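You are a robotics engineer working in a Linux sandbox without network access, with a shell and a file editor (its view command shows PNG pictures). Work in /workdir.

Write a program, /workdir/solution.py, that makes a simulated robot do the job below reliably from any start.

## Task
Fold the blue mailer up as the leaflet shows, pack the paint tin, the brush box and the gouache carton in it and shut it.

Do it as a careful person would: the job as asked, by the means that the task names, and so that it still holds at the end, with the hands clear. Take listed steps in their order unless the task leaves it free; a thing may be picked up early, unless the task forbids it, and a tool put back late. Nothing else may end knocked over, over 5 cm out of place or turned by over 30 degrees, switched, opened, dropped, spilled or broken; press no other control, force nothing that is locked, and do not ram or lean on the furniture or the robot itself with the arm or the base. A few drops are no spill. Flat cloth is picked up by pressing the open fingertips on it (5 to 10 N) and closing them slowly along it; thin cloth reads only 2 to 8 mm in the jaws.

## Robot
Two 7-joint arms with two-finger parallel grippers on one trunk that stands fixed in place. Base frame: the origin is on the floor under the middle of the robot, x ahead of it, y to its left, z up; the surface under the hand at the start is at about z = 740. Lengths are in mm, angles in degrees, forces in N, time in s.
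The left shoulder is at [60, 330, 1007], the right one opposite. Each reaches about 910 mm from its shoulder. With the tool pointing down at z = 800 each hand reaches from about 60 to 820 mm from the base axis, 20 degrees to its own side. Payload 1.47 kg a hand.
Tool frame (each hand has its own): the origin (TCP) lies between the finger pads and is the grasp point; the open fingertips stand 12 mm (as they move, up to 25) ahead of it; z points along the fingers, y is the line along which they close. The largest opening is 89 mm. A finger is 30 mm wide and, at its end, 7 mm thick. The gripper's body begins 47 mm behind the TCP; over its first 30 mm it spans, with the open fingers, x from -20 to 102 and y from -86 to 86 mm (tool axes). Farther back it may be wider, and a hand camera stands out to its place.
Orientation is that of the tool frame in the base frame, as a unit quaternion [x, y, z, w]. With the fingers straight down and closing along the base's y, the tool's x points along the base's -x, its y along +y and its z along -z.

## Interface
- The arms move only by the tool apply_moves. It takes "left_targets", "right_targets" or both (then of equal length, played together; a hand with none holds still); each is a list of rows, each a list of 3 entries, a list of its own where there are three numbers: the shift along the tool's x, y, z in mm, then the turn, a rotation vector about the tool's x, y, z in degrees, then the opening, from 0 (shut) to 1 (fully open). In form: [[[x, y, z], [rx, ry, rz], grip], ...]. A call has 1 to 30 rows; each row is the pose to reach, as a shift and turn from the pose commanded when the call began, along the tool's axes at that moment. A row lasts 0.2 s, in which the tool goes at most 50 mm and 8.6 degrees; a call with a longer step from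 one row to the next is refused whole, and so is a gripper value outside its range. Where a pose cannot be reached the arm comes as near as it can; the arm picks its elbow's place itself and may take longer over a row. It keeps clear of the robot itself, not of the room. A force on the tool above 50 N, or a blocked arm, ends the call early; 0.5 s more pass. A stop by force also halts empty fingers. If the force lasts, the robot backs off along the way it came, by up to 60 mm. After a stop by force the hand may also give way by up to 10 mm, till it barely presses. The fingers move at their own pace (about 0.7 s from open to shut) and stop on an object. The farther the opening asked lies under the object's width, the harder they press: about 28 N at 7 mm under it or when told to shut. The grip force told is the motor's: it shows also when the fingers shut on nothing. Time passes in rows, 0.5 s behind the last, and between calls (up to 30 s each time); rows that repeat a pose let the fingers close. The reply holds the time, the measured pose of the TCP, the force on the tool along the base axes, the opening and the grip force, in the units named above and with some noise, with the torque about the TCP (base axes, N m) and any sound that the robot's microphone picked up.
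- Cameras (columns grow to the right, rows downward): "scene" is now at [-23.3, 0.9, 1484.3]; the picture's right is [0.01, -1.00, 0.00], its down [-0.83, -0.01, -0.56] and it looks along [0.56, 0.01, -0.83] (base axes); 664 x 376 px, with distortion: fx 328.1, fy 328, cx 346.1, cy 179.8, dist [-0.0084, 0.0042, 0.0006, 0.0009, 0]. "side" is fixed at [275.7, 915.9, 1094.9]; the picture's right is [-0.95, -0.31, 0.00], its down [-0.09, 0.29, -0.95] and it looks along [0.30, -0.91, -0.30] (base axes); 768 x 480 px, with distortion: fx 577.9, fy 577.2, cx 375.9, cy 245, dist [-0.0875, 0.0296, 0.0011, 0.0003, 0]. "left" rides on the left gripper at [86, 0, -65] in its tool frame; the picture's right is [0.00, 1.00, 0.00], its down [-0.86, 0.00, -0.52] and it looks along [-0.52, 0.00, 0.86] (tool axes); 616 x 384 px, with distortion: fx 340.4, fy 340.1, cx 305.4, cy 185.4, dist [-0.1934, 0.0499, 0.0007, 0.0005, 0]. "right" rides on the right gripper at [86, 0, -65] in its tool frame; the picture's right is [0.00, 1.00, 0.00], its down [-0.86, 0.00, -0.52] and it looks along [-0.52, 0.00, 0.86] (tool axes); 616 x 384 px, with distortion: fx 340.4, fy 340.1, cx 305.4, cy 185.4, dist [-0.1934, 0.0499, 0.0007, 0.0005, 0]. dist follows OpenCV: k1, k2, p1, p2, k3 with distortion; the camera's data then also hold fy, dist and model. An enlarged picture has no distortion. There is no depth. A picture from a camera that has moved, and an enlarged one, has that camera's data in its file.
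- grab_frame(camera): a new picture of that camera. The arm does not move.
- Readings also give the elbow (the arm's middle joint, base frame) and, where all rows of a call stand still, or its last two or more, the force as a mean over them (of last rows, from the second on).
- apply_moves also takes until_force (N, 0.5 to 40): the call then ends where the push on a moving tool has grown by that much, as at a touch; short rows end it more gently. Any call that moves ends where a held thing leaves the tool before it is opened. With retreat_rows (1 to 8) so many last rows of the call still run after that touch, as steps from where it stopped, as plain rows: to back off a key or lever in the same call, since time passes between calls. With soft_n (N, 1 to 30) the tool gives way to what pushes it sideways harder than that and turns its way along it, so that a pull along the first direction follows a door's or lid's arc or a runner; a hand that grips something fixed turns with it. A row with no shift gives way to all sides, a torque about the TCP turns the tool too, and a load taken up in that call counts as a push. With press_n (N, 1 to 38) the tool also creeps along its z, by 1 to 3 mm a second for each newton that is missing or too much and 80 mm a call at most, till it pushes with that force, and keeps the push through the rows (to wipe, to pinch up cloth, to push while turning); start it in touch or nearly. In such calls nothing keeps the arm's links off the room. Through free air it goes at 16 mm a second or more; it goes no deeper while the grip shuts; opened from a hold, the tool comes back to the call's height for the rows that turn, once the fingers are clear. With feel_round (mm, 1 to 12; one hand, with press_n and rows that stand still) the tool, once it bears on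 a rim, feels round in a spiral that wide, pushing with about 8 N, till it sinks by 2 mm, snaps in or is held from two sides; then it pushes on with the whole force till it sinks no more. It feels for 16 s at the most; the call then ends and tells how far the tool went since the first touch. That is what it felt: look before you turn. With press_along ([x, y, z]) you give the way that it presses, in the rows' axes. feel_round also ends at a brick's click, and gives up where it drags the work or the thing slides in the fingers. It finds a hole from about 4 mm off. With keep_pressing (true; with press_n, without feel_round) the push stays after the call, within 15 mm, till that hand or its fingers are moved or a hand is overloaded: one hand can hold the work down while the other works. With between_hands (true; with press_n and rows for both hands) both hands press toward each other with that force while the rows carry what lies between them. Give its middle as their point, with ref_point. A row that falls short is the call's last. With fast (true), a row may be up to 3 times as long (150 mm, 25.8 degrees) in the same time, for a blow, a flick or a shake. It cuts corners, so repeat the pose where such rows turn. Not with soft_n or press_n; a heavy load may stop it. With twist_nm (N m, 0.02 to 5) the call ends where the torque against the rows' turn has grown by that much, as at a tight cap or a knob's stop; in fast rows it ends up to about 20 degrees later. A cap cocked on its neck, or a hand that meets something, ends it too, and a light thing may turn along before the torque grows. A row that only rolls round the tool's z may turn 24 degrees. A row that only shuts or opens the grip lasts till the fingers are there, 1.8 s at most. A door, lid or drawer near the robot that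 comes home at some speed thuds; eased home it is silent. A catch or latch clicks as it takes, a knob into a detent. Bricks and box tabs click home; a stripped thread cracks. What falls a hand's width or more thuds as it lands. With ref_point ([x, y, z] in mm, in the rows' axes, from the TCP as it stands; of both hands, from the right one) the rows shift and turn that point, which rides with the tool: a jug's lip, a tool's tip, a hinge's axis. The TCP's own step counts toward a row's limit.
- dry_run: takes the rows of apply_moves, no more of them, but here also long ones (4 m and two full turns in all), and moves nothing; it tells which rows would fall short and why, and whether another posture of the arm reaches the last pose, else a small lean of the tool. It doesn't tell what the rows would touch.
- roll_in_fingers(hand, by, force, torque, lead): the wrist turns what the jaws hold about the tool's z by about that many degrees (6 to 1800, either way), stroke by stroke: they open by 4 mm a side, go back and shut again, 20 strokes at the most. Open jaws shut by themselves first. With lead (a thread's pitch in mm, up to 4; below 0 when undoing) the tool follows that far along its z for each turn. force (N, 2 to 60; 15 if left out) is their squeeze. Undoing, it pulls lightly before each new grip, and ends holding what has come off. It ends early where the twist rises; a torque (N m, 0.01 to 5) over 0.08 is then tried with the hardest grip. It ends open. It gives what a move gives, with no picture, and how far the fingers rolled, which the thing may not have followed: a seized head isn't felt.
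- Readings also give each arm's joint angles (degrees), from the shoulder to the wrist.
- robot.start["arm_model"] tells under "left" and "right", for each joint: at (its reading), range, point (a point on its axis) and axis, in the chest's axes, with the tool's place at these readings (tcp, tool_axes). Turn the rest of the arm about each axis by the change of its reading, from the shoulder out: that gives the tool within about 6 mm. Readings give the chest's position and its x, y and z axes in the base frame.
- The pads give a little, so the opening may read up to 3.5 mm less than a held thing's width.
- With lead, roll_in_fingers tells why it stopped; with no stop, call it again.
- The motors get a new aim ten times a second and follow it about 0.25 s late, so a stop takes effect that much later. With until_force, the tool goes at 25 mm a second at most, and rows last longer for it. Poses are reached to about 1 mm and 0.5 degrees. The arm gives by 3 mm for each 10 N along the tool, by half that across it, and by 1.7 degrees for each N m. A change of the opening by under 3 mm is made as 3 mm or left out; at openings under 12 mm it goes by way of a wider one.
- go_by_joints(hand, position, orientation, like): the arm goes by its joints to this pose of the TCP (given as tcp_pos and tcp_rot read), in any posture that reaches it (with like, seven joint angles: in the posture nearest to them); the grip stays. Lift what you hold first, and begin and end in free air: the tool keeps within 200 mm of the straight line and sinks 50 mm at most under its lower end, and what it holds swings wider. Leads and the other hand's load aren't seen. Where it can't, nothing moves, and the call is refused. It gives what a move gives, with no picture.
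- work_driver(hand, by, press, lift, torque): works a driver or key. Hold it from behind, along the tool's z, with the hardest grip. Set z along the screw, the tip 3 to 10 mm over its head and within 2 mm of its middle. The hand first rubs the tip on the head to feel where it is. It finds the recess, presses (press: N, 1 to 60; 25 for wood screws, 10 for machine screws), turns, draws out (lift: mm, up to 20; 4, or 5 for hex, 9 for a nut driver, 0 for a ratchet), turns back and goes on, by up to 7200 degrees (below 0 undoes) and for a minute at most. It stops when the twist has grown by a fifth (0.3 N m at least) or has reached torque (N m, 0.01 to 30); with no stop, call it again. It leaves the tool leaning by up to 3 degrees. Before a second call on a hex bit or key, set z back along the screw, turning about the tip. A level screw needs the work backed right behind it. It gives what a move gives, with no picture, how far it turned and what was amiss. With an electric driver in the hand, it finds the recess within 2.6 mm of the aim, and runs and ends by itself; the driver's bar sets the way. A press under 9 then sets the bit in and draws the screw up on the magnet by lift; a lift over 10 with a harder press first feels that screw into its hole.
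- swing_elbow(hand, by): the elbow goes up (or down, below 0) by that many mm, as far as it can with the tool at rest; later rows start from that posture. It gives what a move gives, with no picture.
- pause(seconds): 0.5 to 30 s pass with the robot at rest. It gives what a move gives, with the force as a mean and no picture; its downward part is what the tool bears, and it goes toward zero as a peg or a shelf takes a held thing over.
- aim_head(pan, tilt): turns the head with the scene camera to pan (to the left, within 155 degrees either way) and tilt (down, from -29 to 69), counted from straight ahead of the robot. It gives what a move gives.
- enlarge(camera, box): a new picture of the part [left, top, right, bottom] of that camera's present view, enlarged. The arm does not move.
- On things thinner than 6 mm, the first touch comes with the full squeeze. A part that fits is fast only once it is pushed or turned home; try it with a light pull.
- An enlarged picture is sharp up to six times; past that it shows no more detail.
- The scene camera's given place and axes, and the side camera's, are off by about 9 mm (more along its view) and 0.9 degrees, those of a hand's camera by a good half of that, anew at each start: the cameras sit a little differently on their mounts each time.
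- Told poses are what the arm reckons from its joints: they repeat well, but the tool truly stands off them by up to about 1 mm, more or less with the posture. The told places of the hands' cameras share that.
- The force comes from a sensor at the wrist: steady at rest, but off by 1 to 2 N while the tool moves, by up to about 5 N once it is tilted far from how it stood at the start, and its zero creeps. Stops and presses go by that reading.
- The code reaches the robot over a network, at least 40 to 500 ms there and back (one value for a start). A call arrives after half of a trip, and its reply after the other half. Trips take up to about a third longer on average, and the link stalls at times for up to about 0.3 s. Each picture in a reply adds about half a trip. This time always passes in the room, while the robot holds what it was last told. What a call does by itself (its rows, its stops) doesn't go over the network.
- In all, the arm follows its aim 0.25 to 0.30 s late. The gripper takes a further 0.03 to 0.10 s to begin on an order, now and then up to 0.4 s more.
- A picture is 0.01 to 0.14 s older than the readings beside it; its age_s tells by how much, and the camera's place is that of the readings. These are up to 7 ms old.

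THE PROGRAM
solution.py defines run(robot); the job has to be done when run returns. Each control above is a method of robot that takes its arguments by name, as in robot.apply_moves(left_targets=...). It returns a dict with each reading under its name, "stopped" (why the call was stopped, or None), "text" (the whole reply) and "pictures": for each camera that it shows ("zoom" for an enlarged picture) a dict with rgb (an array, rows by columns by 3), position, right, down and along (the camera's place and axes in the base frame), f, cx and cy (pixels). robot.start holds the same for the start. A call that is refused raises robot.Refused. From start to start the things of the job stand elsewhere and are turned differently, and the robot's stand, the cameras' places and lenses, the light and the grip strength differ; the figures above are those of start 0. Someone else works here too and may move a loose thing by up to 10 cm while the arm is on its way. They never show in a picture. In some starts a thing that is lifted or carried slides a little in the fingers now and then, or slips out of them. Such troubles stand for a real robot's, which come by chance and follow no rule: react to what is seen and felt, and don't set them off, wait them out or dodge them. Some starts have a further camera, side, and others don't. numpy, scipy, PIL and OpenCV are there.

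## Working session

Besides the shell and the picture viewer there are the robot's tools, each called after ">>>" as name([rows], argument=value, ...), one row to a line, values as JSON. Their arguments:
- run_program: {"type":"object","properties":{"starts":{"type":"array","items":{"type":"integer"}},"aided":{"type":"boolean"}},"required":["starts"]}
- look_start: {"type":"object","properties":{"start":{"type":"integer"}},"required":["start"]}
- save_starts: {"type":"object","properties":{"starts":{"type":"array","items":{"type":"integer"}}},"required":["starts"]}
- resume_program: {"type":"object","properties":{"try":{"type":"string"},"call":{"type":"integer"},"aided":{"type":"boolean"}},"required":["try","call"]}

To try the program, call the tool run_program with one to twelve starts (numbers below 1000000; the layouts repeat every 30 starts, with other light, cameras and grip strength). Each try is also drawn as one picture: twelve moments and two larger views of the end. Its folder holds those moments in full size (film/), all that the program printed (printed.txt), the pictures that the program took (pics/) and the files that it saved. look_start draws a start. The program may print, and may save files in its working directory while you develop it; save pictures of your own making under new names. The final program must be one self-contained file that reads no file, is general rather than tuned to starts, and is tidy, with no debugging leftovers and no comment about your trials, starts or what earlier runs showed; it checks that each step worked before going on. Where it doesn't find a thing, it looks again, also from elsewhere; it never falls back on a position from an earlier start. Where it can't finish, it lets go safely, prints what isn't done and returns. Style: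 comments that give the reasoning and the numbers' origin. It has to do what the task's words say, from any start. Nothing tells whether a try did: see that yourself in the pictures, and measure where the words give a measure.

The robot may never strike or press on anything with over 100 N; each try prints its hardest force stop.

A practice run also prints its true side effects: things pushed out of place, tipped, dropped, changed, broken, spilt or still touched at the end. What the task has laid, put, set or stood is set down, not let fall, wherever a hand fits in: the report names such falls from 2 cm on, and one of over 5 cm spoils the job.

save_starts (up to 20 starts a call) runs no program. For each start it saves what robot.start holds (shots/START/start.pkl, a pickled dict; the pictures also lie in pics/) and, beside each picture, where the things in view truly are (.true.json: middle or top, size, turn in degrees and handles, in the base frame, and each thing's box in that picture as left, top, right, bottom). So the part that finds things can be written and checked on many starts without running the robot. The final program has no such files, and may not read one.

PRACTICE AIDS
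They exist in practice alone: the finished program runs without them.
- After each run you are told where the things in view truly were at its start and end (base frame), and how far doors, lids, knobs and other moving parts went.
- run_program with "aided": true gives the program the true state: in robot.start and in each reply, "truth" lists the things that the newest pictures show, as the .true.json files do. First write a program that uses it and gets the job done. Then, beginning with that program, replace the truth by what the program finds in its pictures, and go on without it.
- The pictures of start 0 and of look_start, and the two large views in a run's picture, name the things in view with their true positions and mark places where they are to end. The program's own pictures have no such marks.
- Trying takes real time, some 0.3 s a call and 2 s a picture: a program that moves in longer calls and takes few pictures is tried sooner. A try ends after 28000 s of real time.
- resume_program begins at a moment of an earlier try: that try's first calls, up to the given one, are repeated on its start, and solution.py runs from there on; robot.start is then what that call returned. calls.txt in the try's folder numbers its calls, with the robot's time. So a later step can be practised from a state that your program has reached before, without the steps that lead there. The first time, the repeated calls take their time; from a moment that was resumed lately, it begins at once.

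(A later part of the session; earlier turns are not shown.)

>>> run_program(starts=[1,2,3,4], aided=true)

```text
start 1: the program ran to its end; ended at 472 s after 223 calls; force stops 0; side effects: none; picture: runs/071_start1/film.png
truly, at the start (base frame, mm): blue mailer middle [410.0, 220.0, 741.0], turned -149.0 degrees; paint tin middle [503.0, -342.0, 757.0], turned -174.0 degrees; blue mailer inside top [413.0, 217.0, 743.0], turned -149.0 degrees; brush box middle [495.0, -265.0, 757.0], turned -174.0 degrees; gouache carton middle [489.0, -198.0, 757.0], turned -174.0 degrees; goods board middle [496.0, -272.0, 744.0], turned -174.0 degrees; blue mailer back wall middle [460.0, 138.0, 741.0], turned to -0.0 degrees (shut 90.0, open 0.0); blue mailer lid middle [508.0, 57.0, 741.0], turned to 0.0 degrees (shut 90.0, open 0.0); blue mailer right back ear middle [350.0, 73.0, 741.0], turned to 0.0 degrees (shut 90.0, open 0.0); blue mailer right lid wing middle [408.0, -4.0, 741.0], turned to 0.0 degrees (shut 90.0, open 0.0); blue mailer left back ear middle [569.0, 204.0, 741.0], turned to 0.0 degrees (shut 90.0, open 0.0); blue mailer right outer wall middle [292.0, 149.0, 741.0], turned to -0.0 degrees (shut 90.0, open 0.0); blue mailer left lid wing middle [610.0, 117.0, 741.0], turned to 0.0 degrees (shut 90.0, open 0.0); blue mailer tuck flap middle [555.0, -21.0, 741.0], turned to -0.0 degrees (shut 90.0, open 0.0); blue mailer right wall top middle [260.0, 130.0, 741.0], turned to 0.0 degrees (shut 90.0, open 0.0); blue mailer left outer wall middle [529.0, 291.0, 741.0], turned to 0.0 degrees (shut 90.0, open 0.0)
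truly, at the end (base frame, mm): blue mailer middle [479.0, 296.0, 741.0], turned -114.0 degrees; paint tin middle [503.0, -342.0, 757.0], turned -174.0 degrees; blue mailer inside top [483.0, 294.0, 743.0], turned -114.0 degrees; brush box middle [495.0, -265.0, 757.0], turned -174.0 degrees; gouache carton middle [489.0, -198.0, 757.0], turned -174.0 degrees; blue mailer left front ear middle [475.0, 414.0, 783.0], turned to 78.8 degrees (shut 90.0, open 0.0); blue mailer front wall middle [409.0, 328.0, 772.0], turned to 62.5 degrees (shut 90.0, open 0.0); blue mailer left lid wing middle [616.0, 363.0, 865.0], turned to -1.4 degrees (shut 90.0, open 0.0); goods board middle [496.0, -272.0, 744.0], turned -174.0 degrees; blue mailer left back ear middle [558.0, 375.0, 778.0], turned to 81.3 degrees (shut 90.0, open 0.0); blue mailer left outer wall middle [536.0, 422.0, 742.0], turned to 0.4 degrees (shut 90.0, open 0.0); blue mailer left wall top middle [552.0, 456.0, 742.0], turned to 0.8 degrees (shut 90.0, open 0.0); blue mailer left inner wall middle [567.0, 490.0, 743.0], turned to 0.7 degrees (shut 90.0, open 0.0); blue mailer lid middle [566.0, 256.0, 864.0], turned to -16.5 degrees (shut 90.0, open 0.0); blue mailer tuck flap middle [601.0, 241.0, 947.0], turned to 0.2 degrees (shut 90.0, open 0.0); blue mailer right front ear middle [388.0, 223.0, 784.0], turned to 79.9 degrees (shut 90.0, open 0.0)
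truly, parts that move: blue mailer back wall turns from 90 (shut) to 0 (open) degrees: -0 at the start, -0 to 95.1 on the way, 82 at the end; blue mailer lid turns from 90 (shut) to 0 (open) degrees: 0 at the start, -46.4 to 26.6 on the way, -16.5 at the end; blue mailer right back ear turns from 90 (shut) to 0 (open) degrees: 0 at the start, -19.9 to 138.5 on the way, 83.4 at the end; blue mailer right lid wing turns from 90 (shut) to 0 (open) degrees: 0 at the start, 0 to 0.1 on the way, 0 at the end; blue mailer left back ear turns from 90 (shut) to 0 (open) degrees: 0 at the start, -42.3 to 140.5 on the way, 81.3 at the end; blue mailer right outer wall turns from 90 (shut) to 0 (open) degrees: -0 at the start, -0 to 90.3 on the way, 51.2 at the end; blue mailer left lid wing turns from 90 (shut) to 0 (open) degrees: 0 at the start, -2.7 to 39.4 on the way, -1.4 at the end; blue mailer tuck flap turns from 90 (shut) to 0 (open) degrees: -0 at the start, -0 to 0.3 on the way, 0.2 at the end
   at call 163 BW=82 FW=88 LBE=82 LFE=79 RBE=89 RFE=86 RIW=70 ROW=50 RWT=40 lid=-16
Trouble in locking the right side wall: the tabs did not click home.
   at call 219 BW=86 FW=89 LBE=81 LFE=79 LOW=7 RBE=83 RFE=86 RIW=74 ROW=51 RWT=38 lid=-16
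Trouble in locking the right side wall: the mailer does not look as it should.
Not done: locking the right side wall, locking the left side wall, opening the lid wide, packing the paint tin, packing the brush box, packing the gouache carton, folding the tuck flap, folding the lid's wings, shutting the lid.
BW=82 FW=62 LBE=81 LFE=79 RBE=83 RFE=80 RIW=73 ROW=51 RWT=38 lid=-16

start 2: the program ran to its end; ended at 200 s after 87 calls; force stops 0; side effects: none; picture: runs/071_start2/film.png
truly, at the start (base frame, mm): blue mailer middle [402.0, 117.0, 741.0], turned -103.0 degrees; paint tin middle [336.0, -410.0, 757.0], turned 132.0 degrees; blue mailer inside top [406.0, 116.0, 743.0], turned -103.0 degrees; brush box middle [394.0, -358.0, 757.0], turned 132.0 degrees; gouache carton middle [445.0, -313.0, 757.0], turned 132.0 degrees; blue mailer right outer wall middle [372.0, -18.0, 741.0], turned to 0.0 degrees (shut 90.0, open 0.0); blue mailer front wall middle [308.0, 138.0, 741.0], turned to 0.0 degrees (shut 90.0, open 0.0); blue mailer back wall middle [496.0, 96.0, 741.0], turned to -0.0 degrees (shut 90.0, open 0.0); blue mailer right front ear middle [282.0, 13.0, 741.0], turned to -0.0 degrees (shut 90.0, open 0.0); blue mailer right wall top middle [364.0, -55.0, 741.0], turned to 0.0 degrees (shut 90.0, open 0.0); blue mailer right back ear middle [466.0, -28.0, 741.0], turned to 0.0 degrees (shut 90.0, open 0.0); goods board middle [389.0, -363.0, 744.0], turned 132.0 degrees; blue mailer right inner wall middle [355.0, -91.0, 741.0], turned to 0.0 degrees (shut 90.0, open 0.0); blue mailer left outer wall middle [432.0, 252.0, 741.0], turned to 0.0 degrees (shut 90.0, open 0.0); blue mailer left front ear middle [337.0,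 262.0, 741.0], turned to -0.0 degrees (shut 90.0, open 0.0); blue mailer left back ear middle [522.0, 221.0, 741.0], turned to 0.0 degrees (shut 90.0, open 0.0)
truly, at the end (base frame, mm): blue mailer middle [453.0, 245.0, 741.0], turned -65.0 degrees; paint tin middle [336.0, -410.0, 757.0], turned 132.0 degrees; blue mailer inside top [457.0, 247.0, 743.0], turned -65.0 degrees; brush box middle [394.0, -358.0, 757.0], turned 132.0 degrees; gouache carton middle [445.0, -313.0, 757.0], turned 132.0 degrees; blue mailer left lid wing middle [528.0, 409.0, 842.0], turned to -0.5 degrees (shut 90.0, open 0.0); blue mailer left inner wall middle [364.0, 439.0, 742.0], turned to 0.0 degrees (shut 90.0, open 0.0); blue mailer left back ear middle [479.0, 397.0, 763.0], turned to 0.1 degrees (shut 90.0, open 0.0); blue mailer left wall top middle [380.0, 405.0, 742.0], turned to 0.0 degrees (shut 90.0, open 0.0); blue mailer tuck flap middle [608.0, 316.0, 926.0], turned to 0.3 degrees (shut 90.0, open 0.0); goods board middle [389.0, -363.0, 744.0], turned 132.0 degrees; blue mailer left outer wall middle [395.0, 370.0, 742.0], turned to 0.3 degrees (shut 90.0, open 0.0); blue mailer left front ear middle [329.0, 328.0, 770.0], turned to -0.0 degrees (shut 90.0, open 0.0); blue mailer lid middle [577.0, 302.0, 842.0], turned to 27.3 degrees (shut 90.0, open 0.0); blue mailer back wall middle [533.0, 281.0, 764.0], turned to 40.6 degrees (shut 90.0, open 0.0); blue mailer front wall middle [381.0, 212.0, 771.0], turned to 60.0 degrees (shut 90.0, open 0.0)
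truly, parts that move: blue mailer right outer wall turns from 90 (shut) to 0 (open) degrees: 0 at the start, 0 to 1.3 on the way, 0.5 at the end; blue mailer front wall turns from 90 (shut) to 0 (open) degrees: 0 at the start, 0 to 102.9 on the way, 60 at the end; blue mailer back wall turns from 90 (shut) to 0 (open) degrees: -0 at the start, -0 to 78.3 on the way, 40.6 at the end; blue mailer right front ear turns from 90 (shut) to 0 (open) degrees: -0 at the start, -0.1 to -0 on the way, -0.1 at the end; blue mailer right wall top turns from 90 (shut) to 0 (open) degrees: 0 at the start, 0 to 0 on the way, -0 at the end; blue mailer right back ear turns from 90 (shut) to 0 (open) degrees: 0 at the start, 0 to 0.4 on the way, 0.4 at the end; blue mailer right inner wall turns from 90 (shut) to 0 (open) degrees: 0 at the start, 0 to 0 on the way, -0 at the end; blue mailer left outer wall turns from 90 (shut) to 0 (open) degrees: 0 at the start, 0 to 0.7 on the way, 0.3 at the end
   at call 77 BW=42 FW=90 lid=29
Trouble in folding up the back wall: the back wall stands at 74 degrees only.
   at call 87 BW=41 FW=60 lid=27
Trouble in folding up the back wall: the mailer does not look as it should.
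Not done: folding up the back wall, folding in the left ears, folding in the right ears, locking the right side wall, locking the left side wall, opening the lid wide, packing the paint tin, packing the brush box, packing the gouache carton, folding the tuck flap, folding the lid's wings, shutting the lid.
BW=41 FW=60 lid=27

start 3: the program ran to its end; ended at 97 s after 62 calls; force stops 0; side effects: none; picture: runs/071_start3/film.png
truly, at the start (base frame, mm): blue mailer middle [581.0, 255.0, 741.0], turned -71.0 degrees; paint tin middle [638.0, -282.0, 757.0], turned 142.0 degrees; blue mailer inside top [585.0, 256.0, 743.0], turned -71.0 degrees; brush box middle [686.0, -221.0, 757.0], turned 142.0 degrees; gouache carton middle [727.0, -168.0, 757.0], turned 142.0 degrees; blue mailer front wall middle [491.0, 224.0, 741.0], turned to 0.0 degrees (shut 90.0, open 0.0); blue mailer left front ear middle [451.0, 345.0, 741.0], turned to -0.0 degrees (shut 90.0, open 0.0); blue mailer right front ear middle [533.0, 103.0, 741.0], turned to -0.0 degrees (shut 90.0, open 0.0); blue mailer left outer wall middle [537.0, 385.0, 741.0], turned to 0.0 degrees (shut 90.0, open 0.0); goods board middle [681.0, -227.0, 744.0], turned 142.0 degrees; blue mailer left wall top middle [525.0, 421.0, 741.0], turned to 0.0 degrees (shut 90.0, open 0.0); blue mailer right outer wall middle [626.0, 124.0, 741.0], turned to 0.0 degrees (shut 90.0, open 0.0); blue mailer left inner wall middle [512.0, 456.0, 741.0], turned to 0.0 degrees (shut 90.0, open 0.0); blue mailer right inner wall middle [650.0, 53.0, 741.0], turned to 0.0 degrees (shut 90.0, open 0.0); blue mailer right wall top middle [638.0, 88.0, 741.0], turned to 0.0 degrees (shut 90.0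, open 0.0); blue mailer back wall middle [672.0, 286.0, 741.0], turned to -0.0 degrees (shut 90.0, open 0.0)
truly, at the end (base frame, mm): blue mailer middle [578.0, 255.0, 741.0], turned -71.0 degrees; paint tin middle [638.0, -282.0, 757.0], turned 142.0 degrees; blue mailer inside top [582.0, 256.0, 743.0], turned -71.0 degrees; brush box middle [686.0, -221.0, 757.0], turned 142.0 degrees; gouache carton middle [727.0, -168.0, 757.0], turned 142.0 degrees; blue mailer left front ear middle [462.0, 350.0, 769.0], turned to -0.0 degrees (shut 90.0, open 0.0); blue mailer left inner wall middle [510.0, 456.0, 742.0], turned to -0.0 degrees (shut 90.0, open 0.0); blue mailer left wall top middle [522.0, 421.0, 742.0], turned to -0.0 degrees (shut 90.0, open 0.0); blue mailer left outer wall middle [534.0, 385.0, 742.0], turned to 0.2 degrees (shut 90.0, open 0.0); blue mailer left back ear middle [627.0, 406.0, 742.0], turned to 0.0 degrees (shut 90.0, open 0.0); blue mailer front wall middle [502.0, 229.0, 770.0], turned to 56.6 degrees (shut 90.0, open 0.0); goods board middle [681.0, -227.0, 744.0], turned 142.0 degrees; blue mailer left lid wing middle [721.0, 427.0, 742.0], turned to -0.0 degrees (shut 90.0, open 0.0)
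truly, parts that move: blue mailer front wall turns from 90 (shut) to 0 (open) degrees: 0 at the start, 0 to 103.9 on the way, 56.6 at the end; blue mailer left front ear turns from 90 (shut) to 0 (open) degrees: -0 at the start, -0 to -0 on the way, -0 at the end; blue mailer right front ear turns from 90 (shut) to 0 (open) degrees: -0 at the start, -0 to -0 on the way, 0 at the end; blue mailer left outer wall turns from 90 (shut) to 0 (open) degrees: 0 at the start, 0 to 0.2 on the way, 0.2 at the end; blue mailer left wall top turns from 90 (shut) to 0 (open) degrees: 0 at the start, 0 to 0 on the way, -0 at the end; blue mailer right outer wall turns from 90 (shut) to 0 (open) degrees: 0 at the start, 0 to 0.1 on the way, 0.1 at the end; blue mailer left inner wall turns from 90 (shut) to 0 (open) degrees: 0 at the start, 0 to 0 on the way, -0 at the end; blue mailer right inner wall turns from 90 (shut) to 0 (open) degrees: 0 at the start, 0 to 0 on the way, -0 at the end
   STOP 2 stopped (right hand): the arm was blocked; the commanded pose is now the measured one
   at call 2 
Trouble in finding the mailer: stopped (right hand): the arm was blocked; the commanded pose is now the measured one.
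   at call 52 FW=57
Trouble in folding up the back wall: the mailer does not look as it should.
   at call 59 FW=57
Trouble in folding up the back wall: the mailer is 11 mm and 0 degrees off its place.
Not done: folding up the back wall, folding in the left ears, folding in the right ears, locking the right side wall, locking the left side wall, opening the lid wide, packing the paint tin, packing the brush box, packing the gouache carton, folding the tuck flap, folding the lid's wings, shutting the lid.
FW=57

start 4: the program ran to its end; ended at 576 s after 265 calls; force stops 0; side effects: none; picture: runs/071_start4/film.png
truly, at the start (base frame, mm): blue mailer middle [595.0, 258.0, 741.0], turned -88.0 degrees; paint tin middle [517.0, -137.0, 757.0], turned 2.0 degrees; blue mailer inside top [599.0, 258.0, 743.0], turned -88.0 degrees; brush box middle [520.0, -215.0, 757.0], turned 2.0 degrees; gouache carton middle [523.0, -282.0, 757.0], turned 2.0 degrees; blue mailer front wall middle [499.0, 255.0, 741.0], turned to 0.0 degrees (shut 90.0, open 0.0); blue mailer right front ear middle [505.0, 127.0, 741.0], turned to -0.0 degrees (shut 90.0, open 0.0); goods board middle [520.0, -207.0, 744.0], turned 2.0 degrees; blue mailer right outer wall middle [600.0, 120.0, 741.0], turned to 0.0 degrees (shut 90.0, open 0.0); blue mailer right wall top middle [601.0, 82.0, 741.0], turned to 0.0 degrees (shut 90.0, open 0.0); blue mailer left front ear middle [496.0, 382.0, 741.0], turned to -0.0 degrees (shut 90.0, open 0.0); blue mailer right inner wall middle [602.0, 45.0, 741.0], turned to 0.0 degrees (shut 90.0, open 0.0); blue mailer left outer wall middle [591.0, 396.0, 741.0], turned to 0.0 degrees (shut 90.0, open 0.0); blue mailer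 right back ear middle [694.0, 133.0, 741.0], turned to 0.0 degrees (shut 90.0, open 0.0); blue mailer back wall middle [691.0, 261.0, 741.0], turned to -0.0 degrees (shut 90.0, open 0.0); blue mailer left wall top middle [590.0, 434.0, 741.0], turned to 0.0 degrees (shut 90.0, open 0.0)
truly, at the end (base frame, mm): blue mailer middle [456.0, 130.0, 741.0], turned -90.0 degrees; paint tin middle [518.0, -136.0, 757.0], turned 2.0 degrees; blue mailer inside top [460.0, 130.0, 743.0], turned -90.0 degrees; brush box middle [520.0, -215.0, 757.0], turned 2.0 degrees; gouache carton middle [523.0, -282.0, 757.0], turned 2.0 degrees; goods board middle [520.0, -207.0, 744.0], turned 2.0 degrees; blue mailer left wall top middle [456.0, 230.0, 811.0], turned to 81.4 degrees (shut 90.0, open 0.0); blue mailer left lid wing middle [570.0, 247.0, 843.0], turned to -0.9 degrees (shut 90.0, open 0.0); blue mailer left front ear middle [422.0, 230.0, 775.0], turned to 89.6 degrees (shut 90.0, open 0.0); blue mailer left outer wall middle [456.0, 233.0, 776.0], turned to 89.7 degrees (shut 90.0, open 0.0); blue mailer left inner wall middle [456.0, 226.0, 778.0], turned to 97.9 degrees (shut 90.0, open 0.0); blue mailer left back ear middle [490.0, 230.0, 775.0], turned to 89.5 degrees (shut 90.0, open 0.0); blue mailer right wall top middle [455.0, 30.0, 811.0], turned to 78.7 degrees (shut 90.0, open 0.0); blue mailer right lid wing middle [569.0, 12.0, 843.0], turned to 0.1 degrees (shut 90.0, open 0.0); blue mailer right front ear middle [421.0, 30.0, 775.0], turned to 89.6 degrees (shut 90.0, open 0.0); blue mailer right outer wall middle [455.0, 26.0, 776.0], turned to 89.7 degrees (shut 90.0, open 0.0)
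truly, parts that move: blue mailer front wall turns from 90 (shut) to 0 (open) degrees: 0 at the start, 0 to 102.3 on the way, 89.8 at the end; blue mailer right front ear turns from 90 (shut) to 0 (open) degrees: -0 at the start, -0.1 to 137.2 on the way, 89.6 at the end; blue mailer right outer wall turns from 90 (shut) to 0 (open) degrees: 0 at the start, 0 to 90.3 on the way, 89.7 at the end; blue mailer right wall top turns from 90 (shut) to 0 (open) degrees: 0 at the start, 0 to 87.9 on the way, 78.7 at the end; blue mailer left front ear turns from 90 (shut) to 0 (open) degrees: -0 at the start, -0.4 to 138.5 on the way, 89.6 at the end; blue mailer right inner wall turns from 90 (shut) to 0 (open) degrees: 0 at the start, 0 to 109.6 on the way, 100.6 at the end; blue mailer left outer wall turns from 90 (shut) to 0 (open) degrees: 0 at the start, 0 to 90 on the way, 89.7 at the end; blue mailer right back ear turns from 90 (shut) to 0 (open) degrees: 0 at the start, -33.2 to 140.2 on the way, 89.6 at the end
   at call 100 BW=84 FW=50 LBE=81 LFE=80 RBE=-33 lid=-20
Trouble in folding in the right ears: the left hand did not get the front wall (it reads 0.0 mm).
   at call 238 BW=89 FW=90 LBE=90 LFE=90 LIW=98 LOW=90 LWT=81 RBE=90 RFE=90 RIW=101 ROW=90 RWT=79 lid=-56
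Trouble in packing the paint tin: the fingers find no room beside the paint tin.
   at call 262 BW=89 FW=90 LBE=90 LFE=90 LIW=98 LOW=90 LWT=81 RBE=90 RFE=90 RIW=101 ROW=90 RWT=79 lid=-56
Trouble in packing the paint tin: the fingers find no room beside the paint tin.
Not done: packing the paint tin, packing the brush box, packing the gouache carton, folding the tuck flap, folding the lid's wings, shutting the lid.
BW=89 FW=90 LBE=90 LFE=90 LIW=98 LOW=90 LWT=81 RBE=90 RFE=90 RIW=101 ROW=90 RWT=79 lid=-56
```

```bash
cd /workdir; ls; wc -l src/*; ls runs | tail -8; cat dev/mk.sh
```

```text
__pycache__
dev
pics
runs
shots
solution.py
src
start0
view
  450 src/1_rig.py
  141 src/2_bodies.py
  363 src/3_sight.py
  194 src/4_job.py
  330 src/5_fold.py
  361 src/6_pack.py
 1839 total
067_start0
068_start0
069_start0
070_start0
071_start1
071_start2
071_start3
071_start4
#!/bin/bash
# mk.sh                      pure program
# mk.sh dev "PY" [state]     with hook; PY = extra python; state = runs/X/state_K.pkl
cd /workdir
cat src/[0-9]_*.py > solution.py
if [ $# -gt 0 ]; then cat dev/hook.py >> solution.py
  if [ -n "$3" ]; then python3 - "$3" >> solution.py <<'P'
import sys,base64,re,zlib,pickle
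b=open(sys.argv[1],'rb').read(); S=zlib.decompress(b)
print("FIRST=%s; STATE=%r"%(re.search(r'state_(\d+)',sys.argv[1]).group(1),base64.b64encode(zlib.compress(S,9)).decode()))
print('resume at call',pickle.loads(S)['n'],file=sys.stderr)
P
  fi
  if [ -f "$2" ]; then cat "$2" >> solution.py; else echo -e "$2" >> solution.py; fi
fi
python3 -m py_compile solution.py
```

```bash
cd /workdir; cat src/1_rig.py src/2_bodies.py
```

```text
"""Fold a die-cut mailer, pack three goods in it and shut it, with two arms.

The mailer weighs under a newton and its creases are far stiffer than its grip on the table, so
one hand always holds it while the other folds.  Folded card springs back: a crease keeps about
0.63 of (fold - 8 degrees) after some seconds, so every panel is folded well past its place.

A jointed model of the mailer is fitted to the pictures before and after each step.  The fit says
where to go and whether the step worked; a step that did not is tried again.

Lengths are in mm, angles in degrees, forces in N.
"""
import itertools
import math
import re
from collections import namedtuple
from functools import partial

import cv2
import numpy as np
from scipy.spatial.transform import Rotation


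class Trouble(Exception):
    """A step did not go as meant; the hands let go and it may be tried again."""


class Refusal(Trouble):
    """The robot refused a call, and nothing has moved."""


# ---------------------------------------------------------------------------------- geometry

TABLE = 740.0
UP = np.array([0.0, 0.0, 1.0])
DOWN = -UP
LEFT, RIGHT = -1, 1                  # a side is also the sign of the mailer's u on that side
HAND = {LEFT: "left", RIGHT: "right"}

FULL = 88.8                          # the largest opening, as it reads
TIP = 24.0                           # shut fingertips stand this far ahead of the TCP
PAD = 6.3                            # a fingertip's thickness
PAD_HALF = 15.0                      # and half its width

# A pose of a hand: the TCP, the tool's axes as columns, the opening.  None leaves a part as it is.
Pose = namedtuple("Pose", "p R gap")
STAY = Pose(None, None, None)


def sin(angle):
    return math.sin(math.radians(angle))


def cos(angle):
    return math.cos(math.radians(angle))


def vec(*parts):
    return np.array(parts, float)


def unit(v):
    return np.asarray(v, float) / np.linalg.norm(v)


def turned(axis, angle):
    return Rotation.from_rotvec(unit(axis) * math.radians(angle)).as_matrix()


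def turn_of(R):
    """The rotation vector of R, in degrees."""
    return np.degrees(Rotation.from_matrix(R).as_rotvec())


def wrap(angle, period=360):
    return (angle + period / 2) % period - period / 2


def tip_ahead(gap):
    """How far the fingertips stand ahead of the TCP: they swing on links 55 mm long."""
    return math.sqrt(55 ** 2 - (gap / 2 - 8.9) ** 2) - 30


def jaws(gap):
    return Pose(None, None, gap)


def wait(seconds):
    return [STAY] * round(seconds / 0.2)


def shifted(pose, by):
    return pose._replace(p=pose.p + by)


def steps_between(a, b, step, turn):
    """How many rows it takes from pose a to pose b."""
    swing = np.linalg.norm(turn_of(a.R.T @ b.R))
    return max(1, math.ceil(max(np.linalg.norm(b.p - a.p) / step, swing / turn) - 1e-6))


def between(a, b, count):
    """Poses on the straight way from a (left out) to b, all with b's opening."""
    swing = Rotation.from_matrix(a.R.T @ b.R).as_rotvec()
    return [Pose(a.p + (b.p - a.p) * t, a.R @ Rotation.from_rotvec(swing * t).as_matrix(), b.gap)
            for t in np.arange(1, count + 1) / count]


class Place:
    """A frame on the table.  For the mailer, u runs to its right, v to its back and w up."""

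    def __init__(self, x, y, yaw):
        self.x, self.y, self.yaw = float(x), float(y), float(yaw)
        self.origin = vec(x, y, TABLE)
        self.R = turned(UP, yaw)

    def world(self, points):
        return self.origin + np.asarray(points, float) @ self.R.T

    def local(self, points):
        return (np.asarray(points, float) - self.origin) @ self.R

    def pose(self, at, z, x, gap=None, spot=(0, 0, TIP)):
        """The hand with its z and x axes along these, and the given spot of the tool at a point."""
        z = unit(z)
        x = unit(x - z * (z @ x))
        R = self.R @ np.column_stack([x, np.cross(z, x), z])
        return Pose(self.world(at) - R @ spot, R, gap)

    def apart(self, other):
        """The distance and the turn to another place."""
        return vec(math.hypot(other.x - self.x, other.y - self.y), abs(wrap(other.yaw - self.yaw)))


BASE = Place(0, 0, 0)


# -------------------------------------------------------------------------------------- arms

Plan = namedtuple("Plan", "score postures")

ELBOW_BOUND = -375.0     # the table's right end abuts a wall: that elbow stays by its shoulder
WRIST_LEVER = 200.0      # weighs a radian of turn against mm of shift in the inverse kinematics


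class Arm:
    """One arm's kinematics, to choose postures and to foresee where the links will be."""

    def __init__(self, model, chest, chest_axes):
        axes = np.array(chest_axes, float)
        self.at = np.array(model["at"], float)
        self.low, self.high = np.array(model["range"], float).T
        self.points = chest + np.array(model["point"]) @ axes
        self.axes = np.array([unit(a) for a in model["axis"]]) @ axes
        self.tcp = chest + np.array(model["tcp"]) @ axes
        self.tool = (np.array(model["tool_axes"]) @ axes).T

    def forward(self, q):
        """The TCP, the tool's axes, and a point on and the direction of each joint's axis."""
        turns = Rotation.from_rotvec(self.axes * np.radians(q - self.at)[:, None]).as_matrix()
        R, t = np.eye(3), np.zeros(3)
        points, axes = np.empty((7, 3)), np.empty((7, 3))
        for i, turn in enumerate(turns):
            points[i], axes[i] = R @ self.points[i] + t, R @ self.axes[i]
            t = t + R @ (self.points[i] - turn @ self.points[i])
            R = R @ turn
        return R @ self.tcp + t, R @ self.tool, points, axes

    def reach(self, pose, q, fresh=False):
        """The posture for a pose by least joint motion from q, as the robot does it in rows.

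        A fresh search keeps q's swing of the elbow (joint 3) and stays within the joints' ranges.
        """
        for _ in range(50 if fresh else 15):
            p, R, points, axes = self.forward(q)
            error = np.r_[pose.p - p, WRIST_LEVER * np.radians(turn_of(pose.R @ R.T))]
            if np.linalg.norm(error) < 0.5:
                return q
            J = np.vstack([np.cross(axes, p - points).T, WRIST_LEVER * axes.T])
            if fresh:
                J[:, 2] = 0
            step = np.degrees(J.T @ np.linalg.solve(J @ J.T + 30 * np.eye(6), error))
            q = q + step * min(1, 25 / np.abs(step).max())
            if fresh:
                q = np.clip(np.r_[q[:6], wrap(q[6])], self.low, self.high)
        return None

    def follow(self, q, way):
        """The postures along a way that begins at posture q, or None if it is out of reach."""
        postures = [q]
        for a, b in zip(way, way[1:]):
            for pose in between(a, b, steps_between(a, b, 50, 15)):
                postures.append(self.reach(pose, postures[-1]))
                if postures[-1] is None:
                    return None
        return np.array(postures)

    def rate(self, postures, other=None, gap=0):
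        """The room left in the joints, in degrees (20 at best), less a price for odd postures and
        for coming near the other arm's balls."""
        room = min(np.minimum(postures - self.low, self.high - postures).min(),
                   postures[:, 3].min() - 25)              # a straight elbow has no reach left
        room = min(room, 8 + room / 3, 20)
        some = postures[::-2]
        elbow = min(self.forward(q)[2][3][1] for q in some)
        apart = 99 if other is None else min(clearance(self.balls(q, gap), other) for q in some)
        swing = np.abs(postures[:, 2]).max()
        return room - max(0, swing - 15) / 7 - max(0, ELBOW_BOUND - elbow) / 3 - max(0, 15 - apart) / 1.5

    def plan(self, way, other=None):
        """The best postures for a way; the score is below zero if there are no good ones."""
        toward = way[0].p - self.points[0]
        heading = math.degrees(math.atan2(toward[1], toward[0])) * self.axes[0][2]
        best, gap = Plan(-99, None), max(pose.gap or 0 for pose in way)
        for swing in (0, 25, -25, 50, -50):
            found = []
            for roll in (0, 90, -90):
                q = self.reach(way[0], vec(heading, 10, swing, 100, roll, 70, 0), fresh=True)
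                if q is None or any(np.abs(q - known).max() < 10 for known in found):
                    continue
                found.append(q)
                postures = self.follow(q, way)
                if postures is not None:
                    best = max(best, Plan(self.rate(postures, other, gap), postures), key=lambda plan: plan.score)
            if best.score > 15 - abs(swing) / 10:
                break
        return best

    def balls(self, q, gap):
        """Balls (x, y, z, radius) that cover the arm and hand; the sizes are off its pictures."""
        p, R, at, axes = self.forward(q)
        bend = at[4] - axes[4] * 342.5 * np.sign(axes[4] @ (at[4] - at[3]))
        links = ((at[0], at[2], 62), (at[3] - 40 * axes[3], at[3] + 40 * axes[3], 62),
                 (at[3], bend, 58), (bend, at[4], 52),
                 (at[4] - 40 * axes[5], at[4] + 40 * axes[5], 52), (at[6] - 110 * R[:, 2], at[6], 46))
        balls = [(*point, radius) for a, b, radius in links
                 for point in np.linspace(a, b, round(np.linalg.norm(b - a) / 40) + 1)]
        hand = [(0, 0, -120, 42), (-36, 0, -100, 28), (86, 0, -65, 25), (55, 0, -85, 22)]
        for s in (-1, 1):
            hand += [(0, 18 * s, -80, 38), (0, (36 + 0.36 * gap) * s, -48, 22),
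                     (0, (gap / 2 + 8) * s, -18, 20), (0, (gap / 2 + 2) * s, tip_ahead(gap) - 14, 17)]
        return np.array(balls + [(*(p + R @ ball[:3]), ball[3]) for ball in hand])


def clearance(balls, others):
    """The least gap between two sets of balls."""
    distance = np.linalg.norm(balls[:, None, :3] - others[None, :, :3], axis=2)
    return (distance - balls[:, None, 3] - others[None, :, 3]).min()


# Where the hands wait: high up, beside the work and out of the head camera's view of it.
PARK = {LEFT: BASE.pose((390, 500, 260), DOWN, vec(1, -1, 0)),
        RIGHT: BASE.pose((390, -290, 280), DOWN, vec(1, 1, 0))}


class Rig:
    """The robot's controls in terms of poses in the base frame."""

    def __init__(self, robot):
        self.robot = robot
        self.now = start = robot.start
        self.arms = {side: Arm(start["arm_model"][hand], np.array(start["chest position"]),
                               start["chest axes"]) for side, hand in HAND.items()}
        self.told = {side: self.measured(side) for side in HAND}
        self.holds = {}                        # side: the opening under which the thing is lost
        self.clicks = 0
        self.things = list                     # gives a set of balls for each thing to keep off

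    def call(self, control, **arguments):
        try:
            reply = getattr(self.robot, control)(**arguments)
        except self.robot.Refused as refusal:
            raise Refusal(f"{control} was refused: {refusal}") from None
        self.now = {**self.now, **reply}       # a reply with only a picture has no readings
        self.clicks += sum(line.count("click") for line in reply["text"].splitlines()
                           if line.startswith("heard"))
        return reply

    def read(self, side, name):
        return np.array(self.now[f"{HAND[side]}_{name}"], float)

    def opening(self, side):
        return float(self.read(side, "opening"))

    def measured(self, side):
        R = Rotation.from_quat(self.read(side, "tcp_rot")).as_matrix()
        return Pose(self.read(side, "tcp_pos"), R, min(self.opening(side), FULL))

    def spot(self, side, spot=(0, 0, TIP)):
        pose = self.measured(side)
        return pose.p + pose.R @ spot

    def balls(self, side):
        return self.arms[side].balls(self.read(side, "joint angles"), self.opening(side))

    def move(self, ways, step=40, turn=8, **options):
        """Play a way (a list of poses) for one hand or both; the n-th poses are reached together.

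        step and turn are the mm and degrees per row.  Returns whether until_force ended it.
        """
        rows = {side: [self.told[side]] for side in ways}
        for i in range(max(map(len, ways.values()))):
            goals = {}
            for side, way in ways.items():
                goal = way[i] if i < len(way) else STAY
                goals[side] = Pose(*(old if new is None else new
                                     for old, new in zip(rows[side][-1], goal)))
            count = max(steps_between(rows[side][-1], goals[side], step, turn) for side in ways)
            for side in ways:
                rows[side] += between(rows[side][-1], goals[side], count)
        for first in range(1, len(rows[side]), 30):
            stop = self.play({side: rows[side][first:first + 30] for side in ways}, options)
            if "as much as was asked" in stop:
                return True
            if "left the tool" in stop:
                # A panel that springs off the fingers is reported like this too.  Nothing that
                # was held is lost (play has seen to that), so go on from the same row.
                row = first + int(re.search(r"row (\d+)", stop).group(1)) - 1
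                return self.move({side: rows[side][row:] or [STAY] for side in ways},
                                 step, turn, **options)
            if stop:
                raise Trouble(stop)
        return False

    def play(self, batch, options):
        """One call of apply_moves; returns why it stopped, or an empty text."""
        targets = {}
        for side, poses in batch.items():
            p, R, _ = self.told[side]
            targets[HAND[side] + "_targets"] = [
                [(R.T @ (pose.p - p)).tolist(), turn_of(R.T @ pose.R).tolist(), pose.gap / FULL]
                for pose in poses]
        reply = self.call("apply_moves", **targets, **options)
        stop = reply["stopped"] or ""
        short = "hand out of reach" in reply["text"]
        for side, poses in batch.items():
            self.told[side] = poses[-1]
            if stop or short or "press_n" in options:
                self.told[side] = self.measured(side)._replace(gap=poses[-1].gap)
        if short:
            raise Trouble("a pose was out of reach")
        for side, least in list(self.holds.items()):
            if self.opening(side) < least:
                del self.holds[side]
                raise Trouble(f"the {HAND[side]} hand lost what it held")
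        return stop

    def go(self, side, *way, **options):
        return self.move({side: way}, **options)

    def grip(self, side, what, width, gap=0):
        """Close on a thing of that width; a row of its own lasts till the fingers press."""
        self.go(side, jaws(gap))
        if not width - 1.6 - width / 10 < self.opening(side) < width + 3:
            raise Trouble(f"the {HAND[side]} hand did not get {what} "
                          f"(it reads {self.opening(side):.1f} mm)")
        self.holds[side] = max(width - 3.5, 1.2)

    def release(self, side, gap):
        self.holds.pop(side, None)
        self.go(side, jaws(gap))

    def touch(self, side, pose, force=2):
        """Feel toward a pose that lies beyond a surface."""
        if not self.go(side, pose, step=1.5, until_force=force):
            raise Trouble(f"the {HAND[side]} hand felt nothing where it should")

    def press(self, side, force):
        """Bear straight down with that force until this hand is moved again."""
        self.go(side, *wait(1.6), press_n=force, keep_pressing=True,
                press_along=(self.told[side].R.T @ DOWN).tolist())

    def exert(self, forces):
        """Shift hands that point down and touch something, till their sensors read these forces.

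        An arm gives by 0.3 mm a newton along the fingers, and by about 1 mm across them.
        """
        for _ in range(6):
            missing = {side: force - self.read(side, "force") for side, force in forces.items()}
            if max(np.linalg.norm(error) for error in missing.values()) < 3:
                return
            self.move({side: [shifted(self.told[side], -np.clip(error * (0.6, 0.6, 0.3), -6, 6)), STAY, STAY]
                       for side, error in missing.items()}, step=3)

    def pause(self, seconds):
        self.call("pause", seconds=seconds)

    def plan(self, side, way, other=None):
        return self.arms[side].plan(way, self.balls(-side) if other is None else other)

    def fly(self, side, *way, other=None):
        """Go by joints to the first pose of a way, in the posture that suits all of the way."""
        plan = self.plan(side, way, other)
        if plan.score < -15:
            raise Trouble(f"the {HAND[side]} arm cannot reach there")
        for route in self.routes(side, plan.postures[0], way[0]):
            try:
                for q, pose in route:
                    self.call("go_by_joints", hand=HAND[side], position=pose.p.tolist(),
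                              orientation=Rotation.from_matrix(pose.R).as_quat().tolist(),
                              like=q.tolist())
                    self.told[side] = pose._replace(gap=self.told[side].gap)
                    if self.now["stopped"]:
                        self.told[side] = self.measured(side)._replace(gap=self.told[side].gap)
                        raise Trouble(self.now["stopped"])
                return
            except Refusal:
                continue
        raise Trouble(f"the {HAND[side]} arm found no way")

    def routes(self, side, goal, pose):
        """Ways by joints to a posture, the clear and short ones first.

        Joints move in step, so the hand swings wide; where that would brush something, the way
        leads over a higher pose above its start or end, or over the parking place.
        """
        arm, gap = self.arms[side], self.opening(side)
        here = self.read(side, "joint angles")
        obstacles = [balls for balls in self.things() + [self.balls(-side)] if len(balls)]

        def room(q):
            balls = arm.balls(q, gap)
            over_table = (balls[:, 2] - balls[:, 3]).min() - TABLE - 25      # goods are 25 high
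            from_wall = (balls[:, 1] - balls[:, 3]).min() - (ELBOW_BOUND - 105)
            return [over_table, from_wall] + [clearance(balls, thing) for thing in obstacles]

        def above(q, low):
            high = shifted(low, UP * max(TABLE + 300 - low.p[2], 0))
            postures = arm.follow(q, [low, high])
            if postures is None or arm.rate(postures) < -10 or high.p[2] < low.p[2] + 30:
                return []
            return [(postures[-1], high)]

        rise, fall = above(here, self.measured(side)), above(goal, pose)
        park = [(arm.plan([PARK[side]]).postures[0], PARK[side])]
        wanted = np.minimum(np.minimum(room(here), room(goal)), 20) - 3
        rated = []
        for via in ([], rise, fall, rise + fall, park, rise + park + fall):
            route = via + [(goal, pose)]
            corners = [here] + [q for q, _ in route]
            spare = min((room(q) - wanted).min() for a, b in zip(corners, corners[1:])
                        for q in np.linspace(a, b, int(np.abs(b - a).max() / 6) + 3))
            rated.append((min(spare, 0), route))
        return [route for _, route in sorted(rated, key=lambda pair: -pair[0])]

    def parked(self, side):
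        return np.linalg.norm(self.told[side].p - PARK[side].p) < 5

    def park(self, side):
        if not self.parked(side):
            self.fly(side, PARK[side])


# -------------------------------------------------------------------- the mailer and the goods
# All sizes were measured on rectified pictures of the flat die-cut and of the goods.

CARD = 3.0
MID = CARD / 2           # the creases lie in the middle of the card
HALF_U, HALF_V = 102.5, 61.5     # from the middle of the base to its creases
WALL = 68.5              # the height of the front and back walls
EAR_U = 99.3             # the ears' creases
LID = 117.0              # the lid's depth
WING_U = 91.7            # the creases of the lid's wings
RIM = 72.5               # the top of a locked side wall


def die_cut():
    """name: (parent, a point of its crease, the way out from the crease, its flat outline)."""
    def whole(half):
        return half + [(-u, v) for u, v in half[::-1]]

    cut = {
        "base": (None, None, None, whole([(102.5, -61.5), (102.5, 61.5)])),
        "front": ("base", (0, -HALF_V), (0, -1),
                  whole([(0.1, -119), (8, -122.3), (11, -130), (100, -130), (100, -61.5)])),
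        "back": ("base", (0, HALF_V), (0, 1), whole([(100, 61.5), (100, 130)])),
        "lid": ("back", (0, HALF_V + WALL), (0, 1), whole([(92.3, 130), (92.3, 247)])),
        "flap": ("lid", (0, HALF_V + WALL + LID), (0, 1),
                 whole([(86.5, 247), (86.5, 291), (81.5, 303.5), (69, 309)]))}
    ear = [(99.3, 64.3), (153, 64.8), (156.2, 68), (156.2, 112.7), (131.7, 125.6), (99.3, 127.7)]
    wing = [(91.7, 132), (99.5, 133), (109.5, 137), (123.5, 147), (133.5, 158), (150.5, 183),
            (150.5, 220.4), (91.7, 241)]
    for side, hand in HAND.items():
        for name, parent, u, outline in (
                ("front ear", "front", EAR_U, [(u, -v) for u, v in ear]),
                ("back ear", "back", EAR_U, ear),
                ("wing", "lid", WING_U, wing),
                ("outer wall", "base", HALF_U, [(102.5, -62.3), (172, -62.3), (172, 62.3), (102.5, 62.3)]),
                ("wall top", f"{hand} outer wall", 172, [(172, -58.8), (178.7, -58.5), (178.7, 58.5), (172, 58.8)]),
                ("inner wall", f"{hand} wall top", 178.7, [(178.7, -58.5), (244.5, -55), (244.5, 55), (178.7, 58.5)])):
            cut[f"{hand} {name}"] = (parent, (side * u, 0), (side, 0), [(side * u, v) for u, v in outline])
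    return cut


def ring(corners, spacing):
    """Points round an outline, anticlockwise and at most that far apart."""
    corners = np.array(corners, float)
    if cv2.contourArea(corners.astype(np.float32), oriented=True) < 0:
        corners = corners[::-1]
    return np.vstack([np.linspace(a, b, math.ceil(np.linalg.norm(b - a) / spacing), endpoint=False)
                      for a, b in zip(corners, np.roll(corners, -1, axis=0))])


def at_height(points, w):
    return np.column_stack([points, np.full(len(points), w)])


class Body:
    """Something to be found in pictures: a colour, and faces that depend on named values."""

    def __init__(self, **values):
        self.values = values

    def __getitem__(self, name):
        return self.values[name]

    def but(self, changes):
        """A copy with some values changed."""
        copy = object.__new__(type(self))
        copy.__dict__ = {**self.__dict__, "values": {**self.values, **changes}}
        return copy

    @property
    def place(self):
        return Place(self["x"], self["y"], self["yaw"])

    def at(self, place):
        return self.but(dict(x=place.x, y=place.y, yaw=place.yaw))


class Mailer(Body):
    """Stiff panels joined by creases.  A panel's value is its fold, toward the inside."""

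    colour = "blue"
    CUT = die_cut()
    RINGS = {name: ring(panel[3], 9) for name, panel in CUT.items()}

    def __init__(self, x, y, yaw):
        super().__init__(x=x, y=y, yaw=yaw, **{name: 0.0 for name in self.CUT if name != "base"})

    def panels(self):
        """name: (R, t) that carry the flat panel to where it is."""
        place = self.place
        found = {"base": (place.R, place.origin)}
        for name, (parent, point, out, _) in self.CUT.items():
            if parent:
                R, t = found[parent]
                fold, crease = turned(vec(out[1], -out[0], 0), self[name]), vec(*point, MID)
                found[name] = (R @ fold, t + R @ (crease - fold @ crease))
        return found

    def faces(self, names=CUT):
        """Both faces of each panel, anticlockwise as seen from outside; the cut edges are brown."""
        return [face @ R.T + t for name, (R, t) in self.panels().items() if name in names
                for face in (at_height(self.RINGS[name], CARD), at_height(self.RINGS[name][::-1], 0))]

    def outline(self):
        return np.vstack([face[::2] for face in self.faces()[::2]])

    def balls(self):
        middles = [face.mean(axis=0) for face in self.faces()[::2]]
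        return at_height(np.vstack([self.outline(), middles]), 5)

    @property
    def slope(self):
        """The lid's direction: 0 is straight back, 90 upright and 180 shut."""
        return self["back"] + self["lid"]


class Good(Body):
    """A flat block.  z is the height of its middle, and sides tells whether more than its top
    shows its colour.  Rounded edges make it look smaller all round."""

    def __init__(self, name, colour, length, width, height, rounding=0.3):
        super().__init__(x=0.0, y=0.0, yaw=0.0, z=TABLE + height / 2, sides=colour != "white")
        self.name, self.colour = name, colour
        self.length, self.width, self.height = length, width, height
        self.shape = []
        half = vec(length, width, height) / 2 - rounding
        for axis in (2, 0, 1):
            i, j = (axis + 1) % 3, (axis + 2) % 3
            flat = ring([(-half[i], -half[j]), (half[i], -half[j]), (half[i], half[j]), (-half[i], half[j])], 5)
            for sign in (1, -1):
                self.shape.append(np.roll(at_height(flat[::sign], sign * half[axis]), i, axis=1))

    @property
    def middle(self):
        return vec(self["x"], self["y"], self["z"])

    def faces(self):
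        R = turned(UP, self["yaw"])
        return [face @ R.T + self.middle for face in self.shape[:6 if self["sides"] else 1]]
```

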